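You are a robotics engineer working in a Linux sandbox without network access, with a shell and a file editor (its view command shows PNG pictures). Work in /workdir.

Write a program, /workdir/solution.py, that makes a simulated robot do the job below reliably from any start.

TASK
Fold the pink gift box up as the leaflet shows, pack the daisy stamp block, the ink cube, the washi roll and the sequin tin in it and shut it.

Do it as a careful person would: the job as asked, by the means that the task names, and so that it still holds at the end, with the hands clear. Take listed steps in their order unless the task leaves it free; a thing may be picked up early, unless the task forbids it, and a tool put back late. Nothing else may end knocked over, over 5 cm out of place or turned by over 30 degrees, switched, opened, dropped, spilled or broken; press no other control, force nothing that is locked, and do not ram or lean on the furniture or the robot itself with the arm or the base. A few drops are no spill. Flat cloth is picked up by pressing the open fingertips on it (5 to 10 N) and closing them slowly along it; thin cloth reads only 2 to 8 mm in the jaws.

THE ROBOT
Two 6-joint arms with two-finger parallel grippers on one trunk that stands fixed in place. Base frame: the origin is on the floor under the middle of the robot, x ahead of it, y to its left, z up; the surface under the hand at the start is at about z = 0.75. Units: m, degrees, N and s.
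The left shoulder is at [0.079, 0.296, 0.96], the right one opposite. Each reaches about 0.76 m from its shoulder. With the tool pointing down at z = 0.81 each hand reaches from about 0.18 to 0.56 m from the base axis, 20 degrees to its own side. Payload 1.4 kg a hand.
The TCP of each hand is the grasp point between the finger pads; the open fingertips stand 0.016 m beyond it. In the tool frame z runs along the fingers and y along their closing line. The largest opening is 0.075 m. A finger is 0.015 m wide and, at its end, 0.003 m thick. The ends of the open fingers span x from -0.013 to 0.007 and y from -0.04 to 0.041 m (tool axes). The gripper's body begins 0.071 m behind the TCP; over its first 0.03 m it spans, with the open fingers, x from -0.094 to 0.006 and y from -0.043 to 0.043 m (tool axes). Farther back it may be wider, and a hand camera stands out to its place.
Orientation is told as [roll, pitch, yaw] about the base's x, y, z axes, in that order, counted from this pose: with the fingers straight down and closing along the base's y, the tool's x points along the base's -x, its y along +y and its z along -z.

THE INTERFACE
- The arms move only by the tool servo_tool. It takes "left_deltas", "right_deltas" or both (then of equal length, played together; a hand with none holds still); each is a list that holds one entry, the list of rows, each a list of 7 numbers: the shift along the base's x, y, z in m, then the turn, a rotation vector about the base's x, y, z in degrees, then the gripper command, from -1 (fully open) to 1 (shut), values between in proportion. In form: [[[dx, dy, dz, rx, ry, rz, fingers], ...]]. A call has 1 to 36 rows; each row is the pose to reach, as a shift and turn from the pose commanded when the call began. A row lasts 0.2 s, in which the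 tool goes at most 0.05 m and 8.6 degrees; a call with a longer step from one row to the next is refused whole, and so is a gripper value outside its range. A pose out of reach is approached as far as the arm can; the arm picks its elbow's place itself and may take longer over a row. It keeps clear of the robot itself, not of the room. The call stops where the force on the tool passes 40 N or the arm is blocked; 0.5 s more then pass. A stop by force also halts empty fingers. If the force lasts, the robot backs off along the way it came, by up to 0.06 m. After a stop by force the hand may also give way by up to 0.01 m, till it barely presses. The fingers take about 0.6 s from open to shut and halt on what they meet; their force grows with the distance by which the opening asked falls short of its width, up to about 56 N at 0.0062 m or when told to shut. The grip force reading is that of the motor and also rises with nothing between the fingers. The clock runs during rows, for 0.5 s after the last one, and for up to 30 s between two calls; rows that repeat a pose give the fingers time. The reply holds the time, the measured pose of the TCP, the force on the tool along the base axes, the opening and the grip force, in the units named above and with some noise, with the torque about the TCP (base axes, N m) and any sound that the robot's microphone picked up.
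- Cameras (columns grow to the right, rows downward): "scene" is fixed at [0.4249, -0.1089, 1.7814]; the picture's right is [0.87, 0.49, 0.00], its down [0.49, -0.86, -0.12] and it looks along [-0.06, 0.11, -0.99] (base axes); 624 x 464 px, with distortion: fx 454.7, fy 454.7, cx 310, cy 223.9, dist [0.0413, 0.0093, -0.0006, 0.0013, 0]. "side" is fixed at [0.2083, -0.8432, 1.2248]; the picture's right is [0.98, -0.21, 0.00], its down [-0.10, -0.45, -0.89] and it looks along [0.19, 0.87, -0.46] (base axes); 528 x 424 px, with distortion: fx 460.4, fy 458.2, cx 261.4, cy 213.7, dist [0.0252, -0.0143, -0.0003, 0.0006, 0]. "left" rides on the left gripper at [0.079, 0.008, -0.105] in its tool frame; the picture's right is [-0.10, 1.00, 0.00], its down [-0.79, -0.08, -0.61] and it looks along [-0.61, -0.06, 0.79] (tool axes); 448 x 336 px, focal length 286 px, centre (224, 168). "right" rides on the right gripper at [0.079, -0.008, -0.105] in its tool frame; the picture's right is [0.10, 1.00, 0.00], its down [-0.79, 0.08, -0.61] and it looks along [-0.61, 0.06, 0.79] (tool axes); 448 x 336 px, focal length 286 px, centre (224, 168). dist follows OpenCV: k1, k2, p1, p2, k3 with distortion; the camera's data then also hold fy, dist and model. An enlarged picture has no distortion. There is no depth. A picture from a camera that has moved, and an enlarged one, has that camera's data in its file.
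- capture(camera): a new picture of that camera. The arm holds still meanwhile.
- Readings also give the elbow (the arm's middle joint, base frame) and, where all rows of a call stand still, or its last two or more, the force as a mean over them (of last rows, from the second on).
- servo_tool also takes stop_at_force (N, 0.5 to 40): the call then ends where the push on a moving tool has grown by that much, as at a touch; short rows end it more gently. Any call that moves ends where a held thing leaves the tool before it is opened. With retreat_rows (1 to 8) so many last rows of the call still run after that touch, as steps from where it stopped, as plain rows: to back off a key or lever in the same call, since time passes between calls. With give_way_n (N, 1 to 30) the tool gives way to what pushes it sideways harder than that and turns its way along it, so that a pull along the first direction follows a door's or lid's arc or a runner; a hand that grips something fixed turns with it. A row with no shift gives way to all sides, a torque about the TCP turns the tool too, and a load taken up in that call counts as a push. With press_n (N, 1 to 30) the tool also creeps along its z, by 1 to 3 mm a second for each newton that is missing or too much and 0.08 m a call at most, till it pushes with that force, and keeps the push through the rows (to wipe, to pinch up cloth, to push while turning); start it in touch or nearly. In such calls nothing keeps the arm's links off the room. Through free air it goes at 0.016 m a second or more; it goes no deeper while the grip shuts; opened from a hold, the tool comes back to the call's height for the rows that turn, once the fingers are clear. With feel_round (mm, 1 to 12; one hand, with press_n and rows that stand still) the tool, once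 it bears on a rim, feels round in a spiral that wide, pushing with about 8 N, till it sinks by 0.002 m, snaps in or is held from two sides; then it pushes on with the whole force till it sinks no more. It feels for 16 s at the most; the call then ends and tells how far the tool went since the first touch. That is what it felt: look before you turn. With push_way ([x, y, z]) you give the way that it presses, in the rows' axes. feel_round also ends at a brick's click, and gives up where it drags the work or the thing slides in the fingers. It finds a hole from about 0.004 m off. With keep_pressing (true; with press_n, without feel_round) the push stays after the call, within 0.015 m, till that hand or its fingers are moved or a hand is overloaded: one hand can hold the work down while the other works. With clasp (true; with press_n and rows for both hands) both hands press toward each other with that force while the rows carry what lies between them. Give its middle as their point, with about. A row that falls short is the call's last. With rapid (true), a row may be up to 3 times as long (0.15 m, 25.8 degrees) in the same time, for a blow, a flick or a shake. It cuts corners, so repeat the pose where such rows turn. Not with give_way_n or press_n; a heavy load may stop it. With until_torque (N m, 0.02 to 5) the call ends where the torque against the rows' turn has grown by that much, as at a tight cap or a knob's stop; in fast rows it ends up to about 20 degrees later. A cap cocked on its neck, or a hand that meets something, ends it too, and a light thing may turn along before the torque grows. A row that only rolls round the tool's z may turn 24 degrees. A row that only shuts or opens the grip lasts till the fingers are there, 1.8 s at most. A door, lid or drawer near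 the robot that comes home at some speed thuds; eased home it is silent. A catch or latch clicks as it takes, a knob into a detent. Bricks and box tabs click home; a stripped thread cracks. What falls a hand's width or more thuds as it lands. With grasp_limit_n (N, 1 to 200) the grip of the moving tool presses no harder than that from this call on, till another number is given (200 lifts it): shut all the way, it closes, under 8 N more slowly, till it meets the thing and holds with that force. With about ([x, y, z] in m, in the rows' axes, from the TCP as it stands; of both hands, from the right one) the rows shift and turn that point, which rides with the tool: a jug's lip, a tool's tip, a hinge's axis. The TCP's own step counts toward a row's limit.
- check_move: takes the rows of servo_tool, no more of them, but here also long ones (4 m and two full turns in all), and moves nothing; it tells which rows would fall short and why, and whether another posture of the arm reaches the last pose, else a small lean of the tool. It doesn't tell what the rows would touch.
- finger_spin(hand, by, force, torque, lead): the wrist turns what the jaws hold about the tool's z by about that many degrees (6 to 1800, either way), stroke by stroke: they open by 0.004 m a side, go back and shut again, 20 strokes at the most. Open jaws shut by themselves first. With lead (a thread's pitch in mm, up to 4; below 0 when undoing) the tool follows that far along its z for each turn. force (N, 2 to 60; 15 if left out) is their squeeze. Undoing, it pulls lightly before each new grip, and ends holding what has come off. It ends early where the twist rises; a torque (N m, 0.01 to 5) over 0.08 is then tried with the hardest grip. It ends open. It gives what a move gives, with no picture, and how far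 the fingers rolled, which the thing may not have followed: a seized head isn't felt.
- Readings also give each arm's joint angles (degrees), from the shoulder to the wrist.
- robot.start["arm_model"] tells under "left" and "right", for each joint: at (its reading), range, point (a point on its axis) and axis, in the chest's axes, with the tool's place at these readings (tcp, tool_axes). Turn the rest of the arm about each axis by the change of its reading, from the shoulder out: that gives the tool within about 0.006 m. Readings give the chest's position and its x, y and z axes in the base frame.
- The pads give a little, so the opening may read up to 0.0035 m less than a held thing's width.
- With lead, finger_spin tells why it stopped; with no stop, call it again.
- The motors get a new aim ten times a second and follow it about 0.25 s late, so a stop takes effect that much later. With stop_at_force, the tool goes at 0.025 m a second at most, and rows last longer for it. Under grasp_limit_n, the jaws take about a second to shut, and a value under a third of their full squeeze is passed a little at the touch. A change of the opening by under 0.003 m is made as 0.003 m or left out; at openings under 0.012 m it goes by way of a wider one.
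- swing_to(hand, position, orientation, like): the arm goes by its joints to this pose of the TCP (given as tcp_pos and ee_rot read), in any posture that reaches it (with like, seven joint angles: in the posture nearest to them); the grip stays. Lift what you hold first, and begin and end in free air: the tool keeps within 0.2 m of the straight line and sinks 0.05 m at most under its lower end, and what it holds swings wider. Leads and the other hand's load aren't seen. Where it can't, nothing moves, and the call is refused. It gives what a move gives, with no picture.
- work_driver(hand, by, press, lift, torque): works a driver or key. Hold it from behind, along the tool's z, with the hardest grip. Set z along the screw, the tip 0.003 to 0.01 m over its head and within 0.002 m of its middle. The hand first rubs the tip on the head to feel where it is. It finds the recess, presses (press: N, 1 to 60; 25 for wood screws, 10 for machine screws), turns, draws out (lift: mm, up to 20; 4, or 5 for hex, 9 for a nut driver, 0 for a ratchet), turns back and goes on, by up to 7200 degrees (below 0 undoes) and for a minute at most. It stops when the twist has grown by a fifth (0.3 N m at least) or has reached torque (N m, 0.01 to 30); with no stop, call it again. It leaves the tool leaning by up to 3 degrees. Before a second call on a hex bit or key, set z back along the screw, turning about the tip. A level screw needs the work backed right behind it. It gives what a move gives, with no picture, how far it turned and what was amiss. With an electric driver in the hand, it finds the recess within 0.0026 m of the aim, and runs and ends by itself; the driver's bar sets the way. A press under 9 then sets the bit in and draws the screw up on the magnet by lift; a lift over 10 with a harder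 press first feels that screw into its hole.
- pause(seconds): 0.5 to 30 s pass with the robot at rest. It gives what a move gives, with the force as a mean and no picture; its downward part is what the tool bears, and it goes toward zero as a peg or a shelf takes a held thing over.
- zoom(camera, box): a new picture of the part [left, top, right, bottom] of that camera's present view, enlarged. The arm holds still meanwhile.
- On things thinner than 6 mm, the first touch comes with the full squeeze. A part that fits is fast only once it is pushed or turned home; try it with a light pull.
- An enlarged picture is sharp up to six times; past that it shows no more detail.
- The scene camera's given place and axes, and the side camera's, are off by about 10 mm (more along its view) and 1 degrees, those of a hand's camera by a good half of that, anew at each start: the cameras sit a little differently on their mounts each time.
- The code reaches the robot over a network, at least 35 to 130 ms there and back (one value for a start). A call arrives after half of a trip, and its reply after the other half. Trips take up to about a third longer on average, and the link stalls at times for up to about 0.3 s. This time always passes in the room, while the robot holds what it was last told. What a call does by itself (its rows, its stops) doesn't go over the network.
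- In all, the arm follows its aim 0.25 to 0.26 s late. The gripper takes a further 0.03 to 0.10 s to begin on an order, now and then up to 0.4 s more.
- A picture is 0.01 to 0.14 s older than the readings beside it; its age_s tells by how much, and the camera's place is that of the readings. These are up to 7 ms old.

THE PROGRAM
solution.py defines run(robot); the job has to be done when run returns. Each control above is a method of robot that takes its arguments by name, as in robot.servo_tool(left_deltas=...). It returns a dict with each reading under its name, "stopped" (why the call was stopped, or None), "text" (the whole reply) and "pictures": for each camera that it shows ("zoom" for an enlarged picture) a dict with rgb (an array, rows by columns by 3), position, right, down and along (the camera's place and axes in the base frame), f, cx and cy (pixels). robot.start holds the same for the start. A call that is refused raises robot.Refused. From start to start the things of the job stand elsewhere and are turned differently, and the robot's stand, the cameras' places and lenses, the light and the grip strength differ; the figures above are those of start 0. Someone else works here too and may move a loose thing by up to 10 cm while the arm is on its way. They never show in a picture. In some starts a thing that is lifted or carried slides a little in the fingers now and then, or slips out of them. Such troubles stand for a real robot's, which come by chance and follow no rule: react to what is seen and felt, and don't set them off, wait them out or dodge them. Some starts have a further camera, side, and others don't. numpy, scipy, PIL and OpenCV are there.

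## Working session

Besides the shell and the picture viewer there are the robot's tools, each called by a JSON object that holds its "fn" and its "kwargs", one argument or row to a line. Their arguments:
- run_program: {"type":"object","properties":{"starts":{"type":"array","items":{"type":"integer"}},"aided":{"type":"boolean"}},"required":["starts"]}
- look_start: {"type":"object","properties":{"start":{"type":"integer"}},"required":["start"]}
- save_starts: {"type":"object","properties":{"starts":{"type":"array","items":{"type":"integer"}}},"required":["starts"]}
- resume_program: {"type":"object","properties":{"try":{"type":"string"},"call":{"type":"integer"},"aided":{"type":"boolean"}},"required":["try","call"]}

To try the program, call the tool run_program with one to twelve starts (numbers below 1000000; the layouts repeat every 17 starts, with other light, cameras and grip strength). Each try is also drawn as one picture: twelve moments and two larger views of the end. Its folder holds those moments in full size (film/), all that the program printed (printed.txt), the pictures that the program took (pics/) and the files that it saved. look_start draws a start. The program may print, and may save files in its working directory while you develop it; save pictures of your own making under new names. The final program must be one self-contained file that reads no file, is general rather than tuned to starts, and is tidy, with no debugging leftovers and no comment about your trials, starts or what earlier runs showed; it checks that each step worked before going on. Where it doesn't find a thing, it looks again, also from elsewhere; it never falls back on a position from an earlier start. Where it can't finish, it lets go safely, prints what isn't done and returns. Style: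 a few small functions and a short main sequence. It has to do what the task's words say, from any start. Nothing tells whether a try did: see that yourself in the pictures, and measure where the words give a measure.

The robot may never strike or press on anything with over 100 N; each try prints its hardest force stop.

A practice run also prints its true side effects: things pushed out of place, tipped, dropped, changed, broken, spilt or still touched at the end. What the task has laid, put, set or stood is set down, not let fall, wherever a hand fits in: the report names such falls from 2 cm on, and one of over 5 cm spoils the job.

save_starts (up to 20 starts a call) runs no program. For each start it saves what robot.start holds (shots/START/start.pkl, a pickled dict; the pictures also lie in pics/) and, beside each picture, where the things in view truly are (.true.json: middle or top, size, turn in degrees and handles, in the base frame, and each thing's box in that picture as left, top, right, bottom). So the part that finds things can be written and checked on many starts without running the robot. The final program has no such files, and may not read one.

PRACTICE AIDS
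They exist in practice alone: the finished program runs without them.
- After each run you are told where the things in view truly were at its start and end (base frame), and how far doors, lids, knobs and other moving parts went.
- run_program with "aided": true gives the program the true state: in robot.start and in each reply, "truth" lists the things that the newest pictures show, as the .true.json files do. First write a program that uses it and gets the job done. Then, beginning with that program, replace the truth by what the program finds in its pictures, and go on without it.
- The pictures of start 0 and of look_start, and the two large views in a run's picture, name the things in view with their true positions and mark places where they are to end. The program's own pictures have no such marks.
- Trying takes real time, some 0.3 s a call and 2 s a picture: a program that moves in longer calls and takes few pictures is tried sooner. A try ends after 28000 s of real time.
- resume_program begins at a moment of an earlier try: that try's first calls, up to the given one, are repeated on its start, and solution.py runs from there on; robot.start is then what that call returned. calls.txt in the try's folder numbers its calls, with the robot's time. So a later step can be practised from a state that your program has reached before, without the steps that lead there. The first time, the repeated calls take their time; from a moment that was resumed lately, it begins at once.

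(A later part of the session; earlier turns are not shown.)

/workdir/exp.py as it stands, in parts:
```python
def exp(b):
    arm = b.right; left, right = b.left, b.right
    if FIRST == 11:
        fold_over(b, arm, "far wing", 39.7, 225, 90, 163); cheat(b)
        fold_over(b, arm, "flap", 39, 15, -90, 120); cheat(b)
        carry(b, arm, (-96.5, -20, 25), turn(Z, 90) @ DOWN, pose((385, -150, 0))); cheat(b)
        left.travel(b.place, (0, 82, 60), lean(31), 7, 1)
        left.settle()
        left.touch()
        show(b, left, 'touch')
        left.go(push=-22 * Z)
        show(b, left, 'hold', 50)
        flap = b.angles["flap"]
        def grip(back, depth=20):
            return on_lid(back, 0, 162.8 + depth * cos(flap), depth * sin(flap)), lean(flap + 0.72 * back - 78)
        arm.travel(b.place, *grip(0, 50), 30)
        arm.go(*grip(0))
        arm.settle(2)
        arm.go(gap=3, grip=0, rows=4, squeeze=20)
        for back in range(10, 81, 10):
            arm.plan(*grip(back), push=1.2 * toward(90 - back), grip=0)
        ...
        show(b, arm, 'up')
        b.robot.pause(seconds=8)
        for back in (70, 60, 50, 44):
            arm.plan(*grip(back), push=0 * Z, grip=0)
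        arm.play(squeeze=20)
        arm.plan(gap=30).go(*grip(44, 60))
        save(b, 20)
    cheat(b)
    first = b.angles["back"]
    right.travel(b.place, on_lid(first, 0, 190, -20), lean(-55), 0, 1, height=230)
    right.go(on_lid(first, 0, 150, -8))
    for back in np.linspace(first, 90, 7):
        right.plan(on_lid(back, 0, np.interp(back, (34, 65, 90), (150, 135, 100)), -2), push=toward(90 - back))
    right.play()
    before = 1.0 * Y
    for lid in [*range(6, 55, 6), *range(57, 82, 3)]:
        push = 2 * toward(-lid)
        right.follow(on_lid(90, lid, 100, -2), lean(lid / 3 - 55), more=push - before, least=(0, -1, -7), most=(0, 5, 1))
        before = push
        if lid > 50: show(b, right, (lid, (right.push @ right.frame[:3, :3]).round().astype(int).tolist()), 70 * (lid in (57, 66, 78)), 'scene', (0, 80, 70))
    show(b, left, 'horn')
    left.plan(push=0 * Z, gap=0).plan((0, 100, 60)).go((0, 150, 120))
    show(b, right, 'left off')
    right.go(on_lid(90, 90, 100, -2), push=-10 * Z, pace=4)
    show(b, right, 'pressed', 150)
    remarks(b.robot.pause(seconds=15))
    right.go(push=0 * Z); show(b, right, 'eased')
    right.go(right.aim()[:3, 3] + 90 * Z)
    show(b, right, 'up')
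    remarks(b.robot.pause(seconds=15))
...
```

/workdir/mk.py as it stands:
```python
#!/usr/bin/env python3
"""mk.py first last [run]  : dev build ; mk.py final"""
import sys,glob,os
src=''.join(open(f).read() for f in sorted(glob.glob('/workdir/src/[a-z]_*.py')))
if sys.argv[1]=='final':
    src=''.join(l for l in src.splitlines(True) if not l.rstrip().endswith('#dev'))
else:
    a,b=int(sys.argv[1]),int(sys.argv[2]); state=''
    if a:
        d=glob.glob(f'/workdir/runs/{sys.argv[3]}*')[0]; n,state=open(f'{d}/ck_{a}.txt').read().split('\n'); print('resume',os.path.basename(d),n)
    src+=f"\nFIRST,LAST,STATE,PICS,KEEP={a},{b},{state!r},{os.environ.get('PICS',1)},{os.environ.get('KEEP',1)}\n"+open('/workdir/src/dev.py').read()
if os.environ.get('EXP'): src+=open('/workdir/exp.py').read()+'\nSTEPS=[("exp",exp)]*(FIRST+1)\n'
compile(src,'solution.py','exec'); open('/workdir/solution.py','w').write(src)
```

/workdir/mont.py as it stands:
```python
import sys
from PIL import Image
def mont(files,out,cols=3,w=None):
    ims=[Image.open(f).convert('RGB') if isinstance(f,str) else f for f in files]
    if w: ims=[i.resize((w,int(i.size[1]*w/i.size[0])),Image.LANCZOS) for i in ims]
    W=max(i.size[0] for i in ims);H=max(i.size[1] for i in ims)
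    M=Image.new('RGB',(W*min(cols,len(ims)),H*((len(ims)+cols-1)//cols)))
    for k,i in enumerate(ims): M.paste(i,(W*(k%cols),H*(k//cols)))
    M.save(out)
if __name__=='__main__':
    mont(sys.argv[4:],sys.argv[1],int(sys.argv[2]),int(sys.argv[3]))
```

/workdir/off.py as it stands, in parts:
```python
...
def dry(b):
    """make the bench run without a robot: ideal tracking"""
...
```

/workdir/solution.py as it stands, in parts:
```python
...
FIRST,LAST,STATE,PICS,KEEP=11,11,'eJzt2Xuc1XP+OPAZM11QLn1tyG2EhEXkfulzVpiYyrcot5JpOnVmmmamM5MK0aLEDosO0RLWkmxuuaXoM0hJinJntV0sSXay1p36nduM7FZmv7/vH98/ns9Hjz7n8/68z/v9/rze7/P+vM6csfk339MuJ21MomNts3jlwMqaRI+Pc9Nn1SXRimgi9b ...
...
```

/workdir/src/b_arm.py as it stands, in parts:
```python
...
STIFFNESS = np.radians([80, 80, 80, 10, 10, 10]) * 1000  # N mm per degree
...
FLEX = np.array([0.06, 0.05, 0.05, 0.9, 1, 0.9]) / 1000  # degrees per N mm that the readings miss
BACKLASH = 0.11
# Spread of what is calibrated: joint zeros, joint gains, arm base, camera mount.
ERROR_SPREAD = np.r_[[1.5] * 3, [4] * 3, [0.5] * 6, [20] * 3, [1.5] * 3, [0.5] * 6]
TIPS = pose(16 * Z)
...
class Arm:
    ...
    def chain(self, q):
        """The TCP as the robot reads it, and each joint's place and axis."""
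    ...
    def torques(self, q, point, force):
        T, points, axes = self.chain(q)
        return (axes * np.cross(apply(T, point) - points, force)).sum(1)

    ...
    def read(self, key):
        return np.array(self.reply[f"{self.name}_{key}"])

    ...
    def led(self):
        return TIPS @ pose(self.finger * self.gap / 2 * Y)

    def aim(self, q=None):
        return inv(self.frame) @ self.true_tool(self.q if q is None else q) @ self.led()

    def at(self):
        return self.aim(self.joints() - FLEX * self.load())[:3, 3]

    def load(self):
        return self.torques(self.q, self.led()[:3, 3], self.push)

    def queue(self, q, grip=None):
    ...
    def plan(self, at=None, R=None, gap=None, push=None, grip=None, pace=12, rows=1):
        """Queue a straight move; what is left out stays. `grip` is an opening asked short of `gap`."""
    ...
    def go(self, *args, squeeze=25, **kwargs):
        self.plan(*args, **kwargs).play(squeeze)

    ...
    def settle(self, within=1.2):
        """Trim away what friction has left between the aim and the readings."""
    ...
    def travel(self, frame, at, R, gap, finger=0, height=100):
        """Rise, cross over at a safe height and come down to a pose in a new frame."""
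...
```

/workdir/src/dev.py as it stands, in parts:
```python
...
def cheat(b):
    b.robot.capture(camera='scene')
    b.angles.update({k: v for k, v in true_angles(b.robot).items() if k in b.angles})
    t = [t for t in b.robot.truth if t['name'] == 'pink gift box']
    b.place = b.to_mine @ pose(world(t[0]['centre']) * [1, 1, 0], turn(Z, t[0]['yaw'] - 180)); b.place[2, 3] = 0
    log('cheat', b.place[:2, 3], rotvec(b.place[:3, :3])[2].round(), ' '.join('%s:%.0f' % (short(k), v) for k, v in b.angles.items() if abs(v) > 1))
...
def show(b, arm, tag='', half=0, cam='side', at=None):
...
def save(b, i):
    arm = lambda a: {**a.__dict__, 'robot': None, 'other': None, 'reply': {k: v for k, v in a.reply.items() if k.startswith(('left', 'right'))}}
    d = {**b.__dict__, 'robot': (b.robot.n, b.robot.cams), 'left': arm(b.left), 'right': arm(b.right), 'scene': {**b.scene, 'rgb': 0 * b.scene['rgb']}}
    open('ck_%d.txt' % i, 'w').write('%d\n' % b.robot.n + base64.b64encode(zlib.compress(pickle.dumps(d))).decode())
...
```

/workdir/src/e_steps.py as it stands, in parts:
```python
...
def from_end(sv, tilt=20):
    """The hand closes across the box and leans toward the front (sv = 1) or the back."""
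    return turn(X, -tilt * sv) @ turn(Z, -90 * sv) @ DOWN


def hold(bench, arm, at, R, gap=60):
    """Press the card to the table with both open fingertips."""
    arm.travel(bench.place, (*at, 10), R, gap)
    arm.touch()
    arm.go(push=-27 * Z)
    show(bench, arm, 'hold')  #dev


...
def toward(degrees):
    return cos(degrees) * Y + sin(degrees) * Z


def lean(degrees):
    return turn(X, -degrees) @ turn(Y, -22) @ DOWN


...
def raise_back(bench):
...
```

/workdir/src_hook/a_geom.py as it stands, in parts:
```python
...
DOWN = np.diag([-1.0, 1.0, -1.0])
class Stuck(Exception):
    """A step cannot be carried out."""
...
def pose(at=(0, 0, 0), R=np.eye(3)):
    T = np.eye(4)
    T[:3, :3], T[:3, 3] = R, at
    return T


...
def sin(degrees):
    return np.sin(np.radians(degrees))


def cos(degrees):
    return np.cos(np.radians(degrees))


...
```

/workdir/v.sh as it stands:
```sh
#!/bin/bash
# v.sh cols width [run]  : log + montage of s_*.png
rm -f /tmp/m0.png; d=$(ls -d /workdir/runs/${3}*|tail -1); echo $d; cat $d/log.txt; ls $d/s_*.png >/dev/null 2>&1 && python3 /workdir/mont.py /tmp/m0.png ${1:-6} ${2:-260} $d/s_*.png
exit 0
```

View /tmp/m0.png

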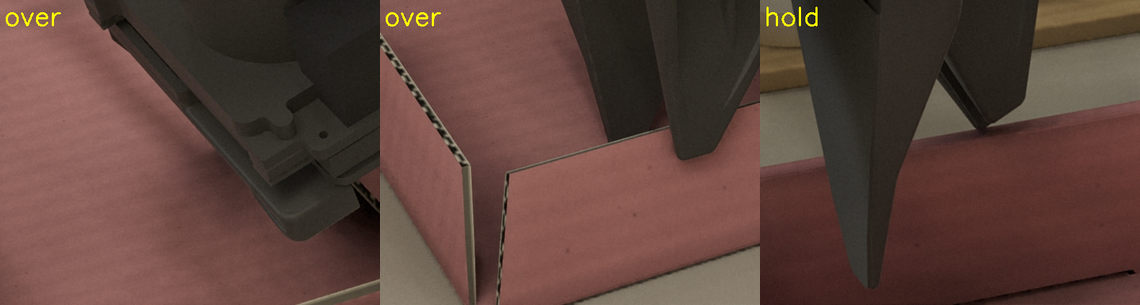

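```bash
cd /workdir
python3 - <<'E'
s=open('exp.py').read()
a=s.index("        left.travel(b.place, (0, 82, 60)"); b=s.index('        flap = b.angles')
s=s[:a]+"        hold(b, left, (0, 30), lean(22), 4)\n"+s[b:]
s=s.replace("pose((385, -150, 0))); cheat(b)","pose((385, -150, 0))); cheat(b); right.travel(b.place, (0, -250, 100), DOWN, 30)")
s=s.replace("""    first = b.angles["back"]
""","""    first = b.angles["back"]
    def hooked(tilt): return np.array([0, 78.4, 51.2]) - 10 * toward(90 - tilt), lean(tilt)
    left.travel(b.place, hooked(50)[0] + 15 * Z, lean(50), 40, -1)
    left.settle()
    left.go(*hooked(50), pace=5)
    left.go(push=-8 * Z)
    show(b, left, 'hold', 60)
""")
s=s.replace("        before = push\n","        before = push\n        if lid == 48: left.plan(push=0 * Z).go(*hooked(26)); left.settle(2); show(b, left, 'horn')\n")
s=s.replace("left.plan(push=0 * Z, gap=0).plan((0, 100, 60)).go((0, 150, 120))","left.go(hooked(26)[0] + 70 * toward(55), pace=6)")
open('exp.py','w').write(s)
E
EXP=1 ./mk.py 11 11 063
```

```text
resume 063_start9 487
```

{"fn": "resume_program", "kwargs": {
  "try": "063_start9",
  "call": 487,
  "aided": true
}}

```text
start 9: the program ran to its end; ended at 1092 s after 49 calls; force stops 1, the hardest at 46 N; side effects: kit box is still touched; picture: runs/070_start9/film.png
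truly, at the start (base frame, m): pink gift box middle [0.398, -0.153, 0.751], turned -177.0 degrees; daisy stamp block middle [0.499, 0.195, 0.768], turned -88.0 degrees; pink gift box inside top [0.398, -0.155, 0.753], turned -177.0 degrees; ink cube middle [0.497, 0.115, 0.768], turned -98.0 degrees; washi roll middle [0.409, 0.198, 0.768], turned 88.0 degrees; sequin tin middle [0.407, 0.118, 0.767], turned -82.0 degrees; order board middle [0.453, 0.156, 0.754], turned -92.0 degrees; pink gift box right front ear middle [0.272, -0.047, 0.751], turned to -0.0 degrees (shut 90.0, open 0.0); pink gift box right side middle [0.278, -0.16, 0.751], turned to 0.0 degrees (shut 90.0, open 0.0); pink gift box front wall middle [0.392, -0.043, 0.751], turned to -0.0 degrees (shut 90.0, open 0.0); pink gift box wall top middle [0.391, -0.015, 0.751], turned to -0.0 degrees (shut 90.0, open 0.0); pink gift box inner wall middle [0.389, 0.012, 0.751], turned to 0.0 degrees (shut 90.0, open 0.0); pink gift box right back ear middle [0.284, -0.27, 0.751], turned to 0.0 degrees (shut 90.0, open 0.0); pink gift box back wall middle [0.404, -0.264, 0.751], turned to -0.0 degrees (shut 90.0, open 0.0); pink gift box left front ear middle [0.513, -0.035, 0.751], turned to -0.0 degrees (shut 90.0, open 0.0); pink gift box left side middle [0.519, -0.147, 0.751], turned to 0.0 degrees (shut 90.0, open 0.0)
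truly, at the end (base frame, m): pink gift box middle [0.393, -0.158, 0.751], turned 179.0 degrees; daisy stamp block middle [0.499, 0.195, 0.768], turned -88.0 degrees; pink gift box inside top [0.393, -0.16, 0.753], turned 179.0 degrees; ink cube middle [0.497, 0.115, 0.768], turned -98.0 degrees; washi roll middle [0.409, 0.198, 0.768], turned 88.0 degrees; sequin tin middle [0.407, 0.118, 0.767], turned -82.0 degrees; pink gift box inner wall middle [0.394, -0.078, 0.777], turned to 97.4 degrees (shut 90.0, open 0.0); pink gift box front wall middle [0.395, -0.071, 0.776], turned to 89.5 degrees (shut 90.0, open 0.0); pink gift box wall top middle [0.395, -0.075, 0.8], turned to 81.7 degrees (shut 90.0, open 0.0); pink gift box right side middle [0.297, -0.156, 0.776], turned to 91.2 degrees (shut 90.0, open 0.0); pink gift box left side middle [0.49, -0.16, 0.776], turned to 88.9 degrees (shut 90.0, open 0.0); pink gift box lid flap middle [0.387, -0.462, 0.77], turned to 70.6 degrees (shut 90.0, open 0.0); pink gift box lid middle [0.389, -0.374, 0.752], turned to -0.0 degrees (shut 90.0, open 0.0); pink gift box right lid wing middle [0.299, -0.376, 0.77], turned to 95.5 degrees (shut 90.0, open 0.0); pink gift box left lid wing middle [0.479, -0.379, 0.77], turned to 96.8 degrees (shut 90.0, open 0.0); pink gift box right back ear middle [0.322, -0.242, 0.775], turned to 86.5 degrees (shut 90.0, open 0.0)
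truly, parts that move: pink gift box right front ear turns from 90 (shut) to 0 (open) degrees: -0 at the start, -0 to -0 on the way, -0 at the end; pink gift box right side turns from 90 (shut) to 0 (open) degrees: 0 at the start, 0 to 91.2 on the way, 91.2 at the end; pink gift box front wall turns from 90 (shut) to 0 (open) degrees: -0 at the start, -0 to 89.5 on the way, 89.5 at the end; pink gift box wall top turns from 90 (shut) to 0 (open) degrees: -0 at the start, -0 to 81.7 on the way, 81.7 at the end; pink gift box inner wall turns from 90 (shut) to 0 (open) degrees: 0 at the start, 0 to 97.4 on the way, 97.4 at the end; pink gift box right back ear turns from 90 (shut) to 0 (open) degrees: 0 at the start, 0 to 86.5 on the way, 86.5 at the end; pink gift box back wall turns from 90 (shut) to 0 (open) degrees: -0 at the start, -0 to -0 on the way, -0 at the end; pink gift box left front ear turns from 90 (shut) to 0 (open) degrees: -0 at the start, -0 to -0 on the way, -0 at the end
```

```bash
cd /workdir && ./v.sh 4 380 | tail -n +9
```

```text
cheat [ 395.1 -205.4] -3.0 front:90 top:82 inner:97 flap:71 fs:89 ffe:77 fbe:86 fw:97 ns:90 nfe:90 nbe:86 nw:96
took r [-103  -22   25] e [-6 -2  0] F [0 0 0] Ty-0.1 o2/22 box [-6  0  1  0  0] front:90 ns:91 top:82
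put r [-95 -18  68] e [ 2  2 -2] F [0 0 0] Ty-0.0 o46/0 box [-5 -4  1 -1  0] 
cheat [ 380.3 -154.4] -1.0 front:90 top:82 inner:97 flap:71 fs:89 ffe:77 fbe:86 fw:97 ns:91 nfe:90 nbe:86 nw:96
TEXT ['stopped in row 7 (left hand): the arm was blocked (hand on something outside); the commanded pose is now the measured one']
TEXT ['stopped in row 6 (left hand): the force on the tool passed its limit at 46 N (the readings are from after the stop); the commanded pose is now the measured one']
FAILED exp Stuck('the left arm was held up') 
```

View /tmp/m0.png

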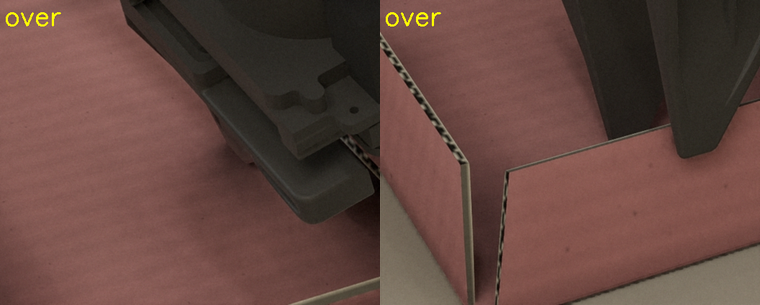

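```bash
cd /workdir && tail -n 42 runs/070_start9/rows.txt; grep -c blocked runs/*/log.txt | grep -v ':0'; grep -h "blocked" runs/*/log.txt | cut -c1-150 | sort | uniq -c
```

```text
 [[ -0.3   0.3 -11.   -0.   -0.    0.    0.9]
 [ -0.6   0.5 -22.1  -0.   -0.    0.    0.9]
 [ -0.9   0.7 -33.1  -0.   -0.    0.    0.9]
 [ -1.2   1.  -44.2  -0.1  -0.    0.    0.9]
 [ -1.5   1.2 -55.2  -0.1  -0.1   0.    0.9]
 [ -1.8   1.4 -66.2  -0.1  -0.1   0.    0.9]] 
 [0.3784, -0.1397, 0.79] [-28.6, -22.4, 12.1] [51.8, 46.4, 0.0, 91.0, 7.1, 95.2, 56.5] [0.6, -0.2, 0.2]
529 left 1083.8 None 
 [[-0.1  0.1 -2.9 -0.  -0.  -0.   0.9]] 
 [0.3797, -0.1414, 0.7888] [-29.3, -22.7, 12.4] [51.8, 46.8, 0.0, 91.1, 6.0, 95.2, 56.5] [0.7, -0.2, 0.2]
530 left 1084.6 None 
 [[-0.1  0.1 -2.9 -0.  -0.  -0.   0.9]] 
 [0.3798, -0.1413, 0.786] [-29.3, -22.7, 12.4] [51.8, 47.1, 0.0, 91.3, 5.5, 95.2, 56.5] [0.2, -0.7, 1.8]
531 left 1085.3 None 
 [[-0.1  0.1 -2.9 -0.  -0.  -0.   0.9]] 
 [0.3798, -0.1415, 0.7857] [-29.4, -22.7, 12.4] [51.8, 47.1, 0.0, 91.3, 5.3, 95.2, 56.5] [-1.2, 1.2, 2.7]
532 left 1086.1 None 
 [[-0.1  0.1 -2.9 -0.  -0.  -0.   0.9]] 
 [0.3807, -0.143, 0.7857] [-29.8, -22.9, 12.6] [51.8, 47.2, 0.0, 91.4, 4.7, 95.2, 56.5] [-0.3, 0.1, 4.4]
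533 left 1088.6 stopped in row 7 (left hand): the arm was blocked (hand on something outside); the commanded pose is now the measured one 
 [[ -14.4   19.2  -21.2    4.9    3.3    0.4    0.9]
 [ -30.    41.6  -44.8   10.1    6.5    0.1    0.9]
 [ -46.4   65.2  -65.5   15.3    9.8   -0.2    0.9]
 [ -63.5   89.7  -83.3   20.5   13.1   -0.6    0.9]
 [ -81.2  114.8  -98.    25.7   16.4   -1.1    0.9]
 [ -99.1  140.3 -109.6   30.8   19.7   -1.6    0.9]
 [-117.   165.9 -118.1   36.    23.1   -2.2    0.9]] 
 [0.3788, -0.1415, 0.7842] [-30.0, -22.8, 12.8] [51.9, 47.0, 0.0, 92.2, 4.1, 95.1, 56.8] [-1.1, 3.6, 6.3]
534 right 1089.3 None 
 [[-0.1 -3.4 -2.8 -0.2  0.9 -0.9  0.2]] 
 [0.3865, -0.4084, 0.8658] [-0.6, 1.0, -4.9] [-16.5, 30.1, 0.0, 92.9, 57.9, 90.8, -11.6] [-2.0, -0.7, 0.3]
535 left 1091.4 stopped in row 6 (left hand): the force on the tool passed its limit at 46 N (the readings are from after the stop); the commanded pose is now the measured one 
 [[ -21.2   30.4  -26.5    6.8    4.2   -0.4    0.9]
 [ -42.4   60.8  -53.1   13.6    8.3   -0.8    0.9]
 [ -63.6   91.1  -79.6   20.4   12.5   -1.3    0.9]
 [ -84.7  121.5 -106.2   27.2   16.7   -1.7    0.9]
 [-105.9  151.9 -132.7   34.    20.8   -2.1    0.9]
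 [-127.1  182.3 -159.2   40.8   25.    -2.5    0.9]] 
 [0.379, -0.1424, 0.7816] [-27.1, -21.3, 11.6] [51.8, 48.8, 0.0, 87.7, 9.8, 94.9, 56.8] [1.1, 2.2, 10.0]
536 right 1092.2 None 
 [[-0.7 -3.7 -2.6 -0.2  1.  -1.   0.2]] 
 [0.3865, -0.409, 0.8658] [-0.7, 1.0, -4.9] [-16.5, 30.1, 0.0, 92.9, 57.8, 90.9, -11.6] [-1.8, 1.7, 0.1]
runs/017_start10/log.txt:3
runs/038_start9/log.txt:1
runs/039_start9/log.txt:1
runs/049_start9/log.txt:1
runs/057_start9/log.txt:1
runs/059_start9/log.txt:1
runs/070_start9/log.txt:1
      1 STOP stopped in row 6 (right hand): the arm was blocked (hand on something outside); the commanded pose is now the measured one
      1 TEXT ['stopped in row 1 (left hand): the arm was blocked (hand on something outside); the commanded pose is now the measured one']
      2 TEXT ['stopped in row 1 (left hand): the arm was blocked; the commanded pose is now the measured one']
      1 TEXT ['stopped in row 11 (right hand): the arm was blocked (hand on something outside); the commanded pose is now the measured one']
      1 TEXT ['stopped in row 21 (left hand): the arm was blocked (hand on something outside); the commanded pose is now the measured one']
      1 TEXT ['stopped in row 3 (left hand): the arm was blocked; the commanded pose is now the measured one']
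      1 TEXT ['stopped in row 6 (right hand): the arm was blocked (hand on something outside); the commanded pose is now the measured one']
      1 TEXT ['stopped in row 7 (left hand): the arm was blocked (hand on something outside); the commanded pose is now the measured one']
```

```bash
cd /workdir && for r in 049 057 059; do f=$(ls runs/$r*/rows.txt 2>/dev/null); [ -n "$f" ] && grep -B1 -A24 "blocked" $f | awk '/^[0-9]+ /{n++} n<2' | cut -c1-150; done
```

```text
 [0.5561, -0.1233, 0.7867] [-27.6, 15.6, 61.8] [34.0, 76.9, 0.0, 35.7, 37.7, 79.1, 102.6] [4.1, -2.7, -1.7]
262 left 566.1 stopped in row 1 (left hand): the arm was blocked; the commanded pose is now the measured one 
 [[  5.5 -15.2  24.5  -2.4  -3.6  -0.8   0.7]] 
 [0.5581, -0.1278, 0.7935] [-29.1, 15.8, 61.4] [34.2, 76.2, 0.0, 36.4, 36.3, 79.1, 102.8] [2.6, -1.5, -0.2]
 [0.4143, -0.0329, 0.7839] [-55.1, -16.9, 10.1] [29.6, 44.5, 0.0, 117.0, -31.4, 58.4, 45.9] [-2.5, 5.6, 2.9]
295 left 631.6 stopped in row 1 (left hand): the arm was blocked; the commanded pose is now the measured one 
 [[  1.6 -20.7  42.5  -4.3  -2.9  -2.3   1. ]] 
 [0.4153, -0.0499, 0.8065] [-57.9, -18.3, 9.7] [31.1, 42.6, 0.0, 115.9, -32.0, 57.8, 47.1] [0.8, 0.0, 0.3]
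```

```bash
cd /workdir && cat > /tmp/t2.py <<'E'
import re,glob,numpy as np
np.set_printoptions(suppress=True,precision=0,linewidth=200)
out=[]
for f in sorted(glob.glob('runs/*/rows.txt')):
    last={}
    for blk in re.split(r'\n(?=\d+ (?:left|right) )',open(f).read()):
        L=blk.strip().split('\n')
        if len(L)<3: continue
        n,h=L[0].split()[:2]
        try: rows=np.array([[float(x) for x in re.findall(r'-?\d+\.\d*',l)] for l in L[1:-1]]); t=[float(x) for x in re.findall(r'-?\d+\.\d*',L[-1])]
        except: continue
        p=np.array(t[:3])*1000
        if h in last:
            mv=np.linalg.norm(p-last[h]); st=np.linalg.norm(np.diff(np.r_[np.zeros((1,3)),rows[:,:3]],axis=0),axis=1)
            out.append((round(np.linalg.norm(rows[-1,:3]-(p-last[h]))),round(np.linalg.norm(rows[-1,3:6])),round(mv),round(st.max()),len(rows),f[5:8],n,h,'blocked' in L[0],t[-3:]))
        last[h]=p
for o in sorted(out)[::-1][:12]: print(o)
print([o for o in out if o[8]])
print(sorted([(o[3],o[2],o[8]) for o in out if o[4]==1])[::-1][:15])
E
python3 - < /tmp/t2.py
```

```text
(273, 48, 3, 46, 6, '070', '535', 'left', False, [1.1, 2.2, 10.0])
(232, 43, 3, 36, 7, '070', '533', 'left', True, [-1.1, 3.6, 6.3])
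(214, 38, 9, 27, 9, '051', '364', 'left', False, [0.2, 0.5, 5.5])
(200, 37, 26, 27, 9, '051', '358', 'left', False, [0.2, 0.0, -0.9])
(182, 39, 212, 44, 12, '057', '245', 'left', False, [0.1, 0.1, -1.5])
(177, 38, 210, 43, 12, '059', '256', 'left', False, [0.1, -0.7, -0.6])
(177, 36, 19, 34, 6, '069', '533', 'left', False, [1.2, -1.3, 22.7])
(168, 31, 64, 39, 13, '056', '378', 'right', False, [-0.9, 0.1, -1.2])
(154, 27, 14, 25, 7, '062', '350', 'left', False, [1.4, -3.8, 20.2])
(151, 27, 19, 25, 7, '057', '229', 'left', False, [4.3, -5.2, 28.4])
(150, 27, 18, 25, 7, '059', '239', 'left', False, [1.8, -3.2, 28.8])
(123, 2, 27, 18, 16, '058', '195', 'right', False, [1.7, 0.3, 25.2])
[(21, 4, 8, 29, 1, '057', '262', 'left', True, [2.6, -1.5, -0.2]), (20, 6, 28, 47, 1, '059', '295', 'left', True, [0.8, 0.0, 0.3]), (232, 43, 3, 36, 7, '070', '533', 'left', True, [-1.1, 3.6, 6.3])]
[(47, 28, True), (47, 15, False), (40, 5, False), (36, 3, False), (36, 2, False), (34, 5, False), (34, 2, False), (33, 8, False), (33, 4, False), (32, 3, False), (31, 2, False), (31, 1, False), (30, 4, False), (29, 8, True), (29, 6, False)]
```

```bash
cd /workdir
python3 - <<'E'
s=open('src/b_arm.py').read()
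s=s.replace("""        return self.torques(self.q, self.led()[:3, 3], self.push)
""","""        torques = self.torques(self.q, self.led()[:3, 3], self.push)
        return torques / max(1, norm(torques[3:]) / WRIST_TORQUE)
""").replace("BACKLASH = 0.11\n","BACKLASH = 0.11\nWRIST_TORQUE = 3900  # the most that a push may ask for, in N mm\n")
open('src/b_arm.py','w').write(s)
E
EXP=1 ./mk.py 11 11 063
```

```text
resume 063_start9 487
```

{"fn": "resume_program", "kwargs": {
  "try": "063_start9",
  "call": 487,
  "aided": true
}}

```text
start 9: the program ran to its end; ended at 1091 s after 49 calls; force stops 1, the hardest at 45 N; side effects: kit box is still touched; picture: runs/071_start9/film.png
truly, at the start (base frame, m): pink gift box middle [0.398, -0.153, 0.751], turned -177.0 degrees; daisy stamp block middle [0.499, 0.195, 0.768], turned -88.0 degrees; pink gift box inside top [0.398, -0.155, 0.753], turned -177.0 degrees; ink cube middle [0.497, 0.115, 0.768], turned -98.0 degrees; washi roll middle [0.409, 0.198, 0.768], turned 88.0 degrees; sequin tin middle [0.407, 0.118, 0.767], turned -82.0 degrees; order board middle [0.453, 0.156, 0.754], turned -92.0 degrees; pink gift box right front ear middle [0.272, -0.047, 0.751], turned to -0.0 degrees (shut 90.0, open 0.0); pink gift box right side middle [0.278, -0.16, 0.751], turned to 0.0 degrees (shut 90.0, open 0.0); pink gift box front wall middle [0.392, -0.043, 0.751], turned to -0.0 degrees (shut 90.0, open 0.0); pink gift box wall top middle [0.391, -0.015, 0.751], turned to -0.0 degrees (shut 90.0, open 0.0); pink gift box inner wall middle [0.389, 0.012, 0.751], turned to 0.0 degrees (shut 90.0, open 0.0); pink gift box right back ear middle [0.284, -0.27, 0.751], turned to 0.0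 degrees (shut 90.0, open 0.0); pink gift box back wall middle [0.404, -0.264, 0.751], turned to -0.0 degrees (shut 90.0, open 0.0); pink gift box left front ear middle [0.513, -0.035, 0.751], turned to -0.0 degrees (shut 90.0, open 0.0); pink gift box left side middle [0.519, -0.147, 0.751], turned to 0.0 degrees (shut 90.0, open 0.0)
truly, at the end (base frame, m): pink gift box middle [0.4, -0.158, 0.751], turned 179.0 degrees; daisy stamp block middle [0.499, 0.195, 0.768], turned -88.0 degrees; pink gift box inside top [0.4, -0.159, 0.753], turned 179.0 degrees; ink cube middle [0.497, 0.115, 0.768], turned -98.0 degrees; washi roll middle [0.409, 0.198, 0.768], turned 88.0 degrees; sequin tin middle [0.407, 0.118, 0.767], turned -82.0 degrees; pink gift box inner wall middle [0.401, -0.078, 0.777], turned to 97.4 degrees (shut 90.0, open 0.0); pink gift box front wall middle [0.401, -0.071, 0.776], turned to 89.5 degrees (shut 90.0, open 0.0); pink gift box wall top middle [0.401, -0.074, 0.8], turned to 81.7 degrees (shut 90.0, open 0.0); pink gift box right side middle [0.303, -0.156, 0.776], turned to 89.9 degrees (shut 90.0, open 0.0); pink gift box left side middle [0.497, -0.159, 0.776], turned to 88.9 degrees (shut 90.0, open 0.0); pink gift box lid flap middle [0.395, -0.461, 0.77], turned to 71.2 degrees (shut 90.0, open 0.0); pink gift box lid middle [0.396, -0.374, 0.752], turned to -0.0 degrees (shut 90.0, open 0.0); pink gift box right lid wing middle [0.306, -0.376, 0.77], turned to 95.5 degrees (shut 90.0, open 0.0); pink gift box left lid wing middle [0.487, -0.378, 0.77], turned to 94.7 degrees (shut 90.0, open 0.0); pink gift box right back ear middle [0.329, -0.241, 0.776], turned to 86.5 degrees (shut 90.0, open 0.0)
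truly, parts that move: pink gift box right front ear turns from 90 (shut) to 0 (open) degrees: -0 at the start, -0 to -0 on the way, -0 at the end; pink gift box right side turns from 90 (shut) to 0 (open) degrees: 0 at the start, 0 to 89.9 on the way, 89.9 at the end; pink gift box front wall turns from 90 (shut) to 0 (open) degrees: -0 at the start, -0 to 89.5 on the way, 89.5 at the end; pink gift box wall top turns from 90 (shut) to 0 (open) degrees: -0 at the start, -0 to 81.7 on the way, 81.7 at the end; pink gift box inner wall turns from 90 (shut) to 0 (open) degrees: 0 at the start, 0 to 97.4 on the way, 97.4 at the end; pink gift box right back ear turns from 90 (shut) to 0 (open) degrees: 0 at the start, 0 to 86.5 on the way, 86.5 at the end; pink gift box back wall turns from 90 (shut) to 0 (open) degrees: -0 at the start, -0 to -0 on the way, -0 at the end; pink gift box left front ear turns from 90 (shut) to 0 (open) degrees: -0 at the start, -0 to -0 on the way, -0 at the end
```

```bash
cd /workdir && ./v.sh 4 380 | tail -n +9
```

```text
cheat [ 395.1 -206.4] -3.0 front:90 top:82 inner:97 flap:71 fs:89 ffe:77 fbe:86 fw:95 ns:90 nfe:90 nbe:86 nw:96
took r [-94 -19  25] e [3 1 0] F [0 1 0] Ty0.1 o2/22 box [3 0 1 0 0] front:90 top:82
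put r [-95 -17  69] e [ 2  3 -1] F [ 0  1 -1] Ty-0.0 o45/0 box [ 2 -3  1 -1  0] 
cheat [ 387.3 -153.4] -1.0 front:90 top:82 inner:97 flap:71 fs:89 ffe:77 fbe:86 fw:95 ns:90 nfe:90 nbe:86 nw:96
TEXT ['stopped in row 7 (left hand): the arm was blocked (hand on something outside); the commanded pose is now the measured one']
TEXT ['stopped in row 6 (left hand): the force on the tool passed its limit at 45 N (the readings are from after the stop); the commanded pose is now the measured one']
FAILED exp Stuck('the left arm was held up') 
```

View /tmp/m0.png

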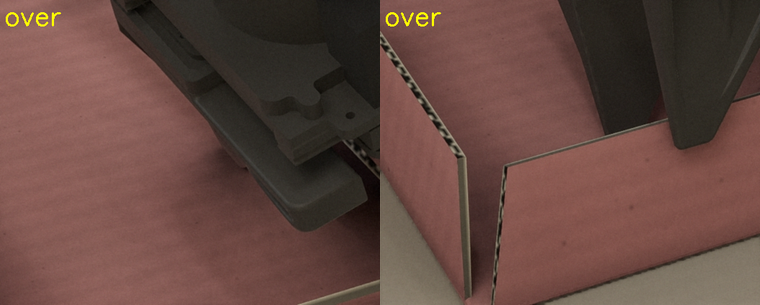

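```bash
cd /workdir && grep -A9 "^533" runs/071_start9/rows.txt; cat > /tmp/t.py <<'E'
exec(open('/workdir/off.py').read())
b=dry(load('063',11)); a=b.left
P=pose((385,-150,0))
for R in (lean(22),from_end(1),lean(45)):
    a.travel(P,(0,30,3),R,4); a.push=-27*Z
    print(a.q,a.torques(a.q,a.led()[:3,3],a.push),a.load()*(1/STIFFNESS+FLEX)); T,p,ax=a.chain(a.q); print(norm(p-T[:3,3],axis=1))
print(a.errors,b.right.errors)
E
python3 - < /tmp/t.py
```

```text
533 left 1087.5 stopped in row 7 (left hand): the arm was blocked (hand on something outside); the commanded pose is now the measured one 
 [[ -14.7   19.5  -21.     5.     3.1    0.3    0.9]
 [ -30.6   41.8  -44.8   10.2    6.4    0.     0.9]
 [ -47.3   65.3  -65.7   15.3    9.8   -0.3    0.9]
 [ -64.8   89.6  -83.7   20.5   13.1   -0.7    0.9]
 [ -82.7  114.5  -98.5   25.6   16.5   -1.2    0.9]
 [-100.9  139.8 -110.3   30.7   19.9   -1.7    0.9]
 [-119.3  165.3 -118.9   35.8   23.3   -2.3    0.9]] 
 [0.386, -0.1398, 0.784] [-29.7, -23.1, 12.5] [51.1, 47.6, 0.0, 91.0, 4.6, 94.9, 55.8] [-0.5, 3.1, 6.3]
534 right 1088.3 None 
[51.1 46.9 92.   4.7 95.3 56.4] [    0.  14398.7  9193.5  3624.3   429.   -539.4] [ 0.  11.   7.  24.   2.9 -3.6]
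[560.4 552.6 485.9 245.1 181.8 138.2]
[ 52.1  60.7  59.6  38.   78.7 -34.1] [    0.  14413.1  8196.9  1667.9   287.5    68.2] [ 0.  11.   6.3 11.1  1.9  0.5]
[565.6 558.1 429.8 244.8 184.4 138.2]
[ 45.8  45.5 112.8 -32.8  80.3  62. ] [    0.  14139.4  9057.8  5107.2  1085.9  -909.3] [ 0.   8.   5.1 24.9  5.4 -4.4]
[550.7 542.9 485.4 241.5 181.  138.2]
[-0.  -0.8 -0.9  5.7 -1.3 -1.8 -0.4 -0.   0.1 -0.2  0.1  0.1  9.   5.9 -6.8  0.3 -0.3 -0.4  0.1  0.5  0.   0.4 -0.3 -0.3] [ 0.  -0.   0.9 -0.8  0.5 -3.6  0.  -0.1  0.1  0.2  0.1  0.  -4.5  6.6 10.4  0.2 -1.6 -0.3  0.2 -0.1  0.  -0.5 -0.1 -0. ]
```

```bash
cd /workdir && python3 - <<'E'
s=open('src/b_arm.py').read()
s=s.replace("""        return torques / max(1, norm(torques[3:]) / WRIST_TORQUE)
""","""        return torques / max(1, norm(torques * (1 / STIFFNESS + FLEX) @ self.chain(self.q)[2]) / MOST_LEAD)
""").replace("WRIST_TORQUE = 3900  # the most that a push may ask for, in N mm\n","MOST_LEAD = 30  # degrees by which a push may turn the commanded pose\n")
open('src/b_arm.py','w').write(s)
s=open('exp.py').read()
s=s.replace("        hold(b, left, (0, 30)","        save(b, 19)\n    if FIRST < 20:\n        hold(b, left, (0, 30)")
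open('exp.py','w').write(s)
E
python3 - < /tmp/t.py | head -1; EXP=1 ./mk.py 11 11 063
```

```text
[51.1 46.9 92.   4.7 95.3 56.4] [    0.  14398.7  9193.5  3624.3   429.   -539.4] [ 0.   7.8  5.  16.9  2.  -2.5]
resume 063_start9 487
```

{"fn": "resume_program", "kwargs": {
  "try": "063_start9",
  "call": 487,
  "aided": true
}}

```text
start 9: the program ran to its end; ended at 1232 s after 98 calls; force stops 0; side effects: kit box flap is still touched; picture: runs/072_start9/film.png
truly, at the start (base frame, m): pink gift box middle [0.398, -0.153, 0.751], turned -177.0 degrees; daisy stamp block middle [0.499, 0.195, 0.768], turned -88.0 degrees; pink gift box inside top [0.398, -0.155, 0.753], turned -177.0 degrees; ink cube middle [0.497, 0.115, 0.768], turned -98.0 degrees; washi roll middle [0.409, 0.198, 0.768], turned 88.0 degrees; sequin tin middle [0.407, 0.118, 0.767], turned -82.0 degrees; order board middle [0.453, 0.156, 0.754], turned -92.0 degrees; pink gift box right front ear middle [0.272, -0.047, 0.751], turned to -0.0 degrees (shut 90.0, open 0.0); pink gift box right side middle [0.278, -0.16, 0.751], turned to 0.0 degrees (shut 90.0, open 0.0); pink gift box front wall middle [0.392, -0.043, 0.751], turned to -0.0 degrees (shut 90.0, open 0.0); pink gift box wall top middle [0.391, -0.015, 0.751], turned to -0.0 degrees (shut 90.0, open 0.0); pink gift box inner wall middle [0.389, 0.012, 0.751], turned to 0.0 degrees (shut 90.0, open 0.0); pink gift box right back ear middle [0.284, -0.27, 0.751], turned to 0.0 degrees (shut 90.0, open 0.0); pink gift box back wall middle [0.404, -0.264, 0.751], turned to -0.0 degrees (shut 90.0, open 0.0); pink gift box left front ear middle [0.513, -0.035, 0.751], turned to -0.0 degrees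 (shut 90.0, open 0.0); pink gift box left side middle [0.519, -0.147, 0.751], turned to 0.0 degrees (shut 90.0, open 0.0)
truly, at the end (base frame, m): pink gift box middle [0.402, -0.117, 0.752], turned -179.0 degrees; daisy stamp block middle [0.499, 0.195, 0.768], turned -88.0 degrees; pink gift box inside top [0.403, -0.119, 0.753], turned -179.0 degrees; ink cube middle [0.497, 0.115, 0.768], turned -98.0 degrees; washi roll middle [0.409, 0.198, 0.768], turned 88.0 degrees; sequin tin middle [0.407, 0.118, 0.767], turned -82.0 degrees; pink gift box lid flap middle [0.4, -0.031, 0.844], turned to -21.0 degrees (shut 90.0, open 0.0); pink gift box wall top middle [0.4, -0.034, 0.8], turned to 82.6 degrees (shut 90.0, open 0.0); pink gift box front wall middle [0.4, -0.031, 0.776], turned to 89.4 degrees (shut 90.0, open 0.0); pink gift box inner wall middle [0.4, -0.038, 0.777], turned to 96.5 degrees (shut 90.0, open 0.0); pink gift box lid middle [0.403, -0.127, 0.816], turned to 81.7 degrees (shut 90.0, open 0.0); pink gift box right lid wing middle [0.312, -0.123, 0.799], turned to 95.0 degrees (shut 90.0, open 0.0); pink gift box back wall middle [0.405, -0.206, 0.776], turned to 86.3 degrees (shut 90.0, open 0.0); pink gift box left lid wing middle [0.492, -0.118, 0.799], turned to 96.3 degrees (shut 90.0, open 0.0); pink gift box right side middle [0.306, -0.12, 0.776], turned to 89.8 degrees (shut 90.0, open 0.0); pink gift box right back ear middle [0.335, -0.203, 0.776], turned to 89.3 degrees (shut 90.0, open 0.0)
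truly, parts that move: pink gift box right front ear turns from 90 (shut) to 0 (open) degrees: -0 at the start, -0 to -0 on the way, -0 at the end; pink gift box right side turns from 90 (shut) to 0 (open) degrees: 0 at the start, 0 to 89.9 on the way, 89.8 at the end; pink gift box front wall turns from 90 (shut) to 0 (open) degrees: -0 at the start, -0 to 90.4 on the way, 89.4 at the end; pink gift box wall top turns from 90 (shut) to 0 (open) degrees: -0 at the start, -0 to 82.6 on the way, 82.6 at the end; pink gift box inner wall turns from 90 (shut) to 0 (open) degrees: 0 at the start, 0 to 97.4 on the way, 96.5 at the end; pink gift box right back ear turns from 90 (shut) to 0 (open) degrees: 0 at the start, 0 to 90.1 on the way, 89.3 at the end; pink gift box back wall turns from 90 (shut) to 0 (open) degrees: -0 at the start, -0 to 90.6 on the way, 86.3 at the end; pink gift box left front ear turns from 90 (shut) to 0 (open) degrees: -0 at the start, -0 to -0 on the way, -0 at the end
```

```bash
cd /workdir && ./v.sh 4 380 | tail -n +9
```

```text
cheat [ 395.1 -206.4] -3.0 front:90 top:82 inner:97 flap:70 fs:89 ffe:77 fbe:86 fw:97 ns:90 nfe:90 nbe:86 nw:96
took r [-95 -20  27] e [1 0 2] F [0 0 0] Ty-0.0 o2/21 box [ 1 -1  1 -1  0] front:90 top:82
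put r [-96 -18  68] e [ 1  2 -2] F [-1  0 -1] Ty-0.0 o46/0 box [ 1 -4  0 -1  0] 
cheat [ 386.3 -154.4] -1.0 front:90 top:82 inner:97 flap:70 fs:89 ffe:77 fbe:86 fw:97 ns:90 nfe:90 nbe:86 nw:96
hold l [-2 21  4] e [-2 -8  1] F [ 3 -1 22] Ty0.0 o4/0 box [ 1 -1  0  0  0] 
up r [   2 -108  221] e [ 2 -2  2] F [-1 -3  0] Ty0.2 o2/22 box [ 1 -1  0  0  0] back:70 flap:58 lid:12
cheat [ 387.3 -155.4] -1.0 front:90 top:82 inner:97 back:30 flap:70 fs:89 ffe:77 fbe:87 fw:97 ns:90 nfe:90 nbe:87 nw:96
hold l [-1 69 42] e [-1 -2 -3] F [-1  0  6] Ty-0.0 o40/2 box [-3  3  0  0  0] flap:70 lid:-1
horn l [-2 78 38] e [-2  4 -4] F [ 1  0 -1] Ty-0.0 o40/0 box [-2 27  3 -2  2] back:90 lid:39 nbe:90
(54, [0, 2, 0]) r [ -3  -6 109] e [-3  1 -2] F [ 0 -1  1] Ty0.0 o0/19 box [-3 26  4 -2  2] lid:45
(57, [0, 1, 0]) r [ -1  -5 106] e [-1 -1  0] F [ 0 -3  1] Ty-0.0 o0/19 box [ 0 26  3 -1  2] lid:47
(60, [0, 1, 0]) r [  0  -5 100] e [ 0 -5 -1] F [ 0 -4  3] Ty-0.0 o0/19 box [ 0 27  0 -1  0] flap:66 lid:49
(63, [0, 3, -1]) r [ 0 -4 99] e [ 0 -6  3] F [-2 -7  6] Ty0.1 o0/19 box [ 1 28  0  0  0] 
(66, [0, 4, -2]) r [ 2  0 99] e [ 2 -4  7] F [-3 -9  9] Ty0.0 o0/20 box [ 1 32  0  0  0] flap:67
(69, [0, 5, -5]) r [ 3  4 97] e [ 3 -2 10] F [ -3 -10  14] Ty0.0 o0/19 box [ 1 34  0  0  0] flap:65 lid:52
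(72, [0, 5, -7]) r [ 3  7 94] e [ 3 -1 12] F [ -3 -10  19] Ty0.0 o0/19 box [ 1 34  0  0  0] fbe:90 flap:59 lid:54
(75, [0, 5, -7]) r [ 3  7 93] e [ 3 -2 16] F [ -5 -14  23] Ty0.0 o0/19 box [ 2 34  0  0  0] flap:57
(78, [0, 5, -7]) r [ 3  8 91] e [ 3 -3 19] F [ -7 -17  27] Ty0.1 o0/19 box [ 2 35  0 -1  0] 
(81, [0, 5, -7]) r [ 3  9 89] e [ 3 -3 22] F [ -8 -17  27] Ty0.1 o0/18 box [ 3 36  0 -1  0] flap:56
horn l [-1 99 27] e [ -1  25 -15] F [ 2  8 -4] Ty0.1 o39/0 box [ 3 36  0 -1  0] 
left off r [10 29 78] e [10 17 11] F [2 0 8] Ty-0.0 o0/19 box [ 8 52  0  1  0] flap:-56 lid:69
pressed r [ 7 23 57] e [7 9 6] F [ 0  1 13] Ty0.0 o0/19 box [ 4 45  0  2  0] back:87 flap:-73 lid:91
eased r [ 3 19 51] e [ 3  5 -1] F [-1 -2  5] Ty0.0 o0/19 box [ 3 41  0  2  0] flap:-69 inner:96 lid:95
up r [  2  16 144] e [2 2 2] F [-1  1  0] Ty-0.0 o0/19 box [ 2 41  0  2  0] fw:96 flap:-21 lid:83
end r [  2  16 144] e [2 2 2] F [-1  1  0] Ty-0.0 o0/19 box [ 2 41  0  2  0] 
later r [  2  16 144] e [2 2 2] F [-1  1  0] Ty-0.0 o0/19 box [ 2 41  1  2  0] back:86 lid:82
== done 11 exp call 585 sim 1232 real 272
```

View /tmp/m0.png

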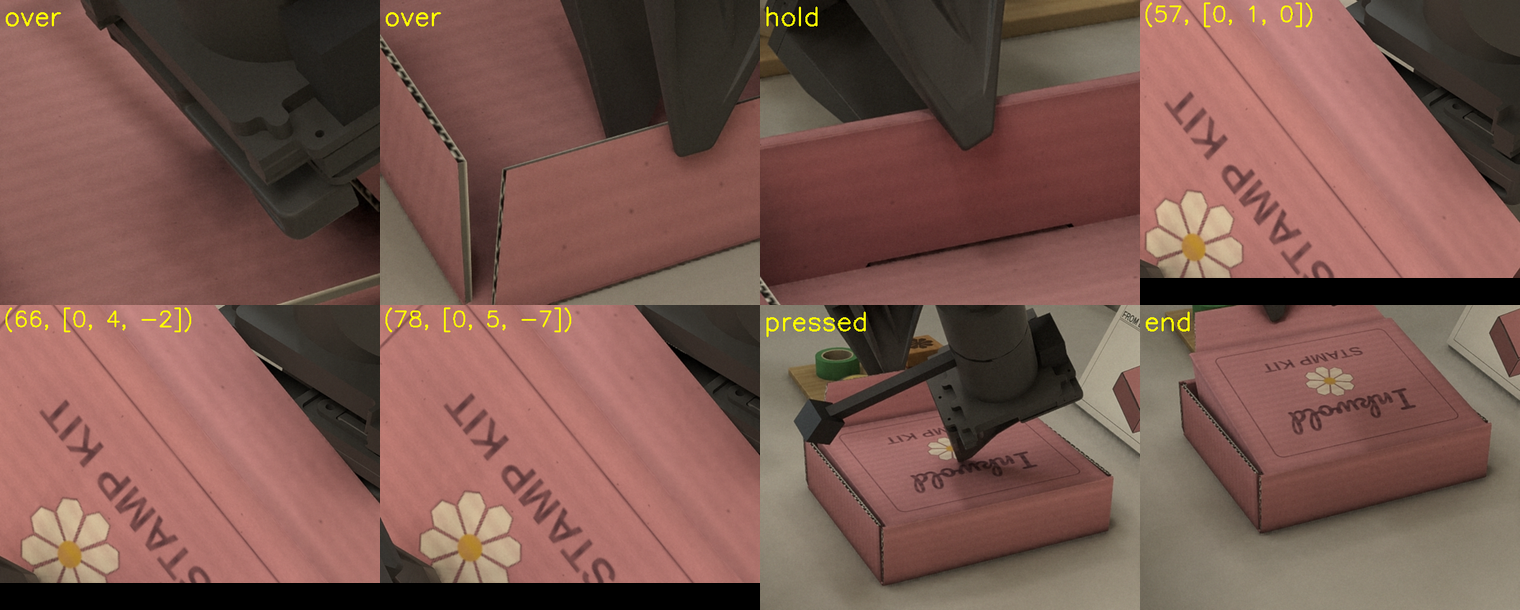

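```bash
cd /workdir
python3 - <<'E'
s=open('exp.py').read()
s=s.replace("toward(90 - tilt), lean(tilt)","toward(90 - tilt), lean(tilt), (10.5 + 10 * sin(tilt)) / cos(tilt)")
s=s.replace("if lid == 48: left.plan(push=0 * Z).go(*hooked(26)); left.settle(2)","if lid == 57: left.plan(push=-1 * Z).go(*hooked(33))").replace("hooked(26)","hooked(33)")
s=s.replace("    show(b, left, 'horn')\n    left.go(","        if right.at()[2] - right.aim()[2, 3] > 8: raise Stuck('jam')\n    show(b, left, 'horn')\n    left.go(")
s=s.replace("70 * (lid in (57, 66, 78)), 'scene', (0, 80, 70))","0); lid > 60 and show(b, left)")
open('exp.py','w').write(s)
E
EXP=1 ./mk.py 20 20 072
```

```text
resume 072_start9 540
```

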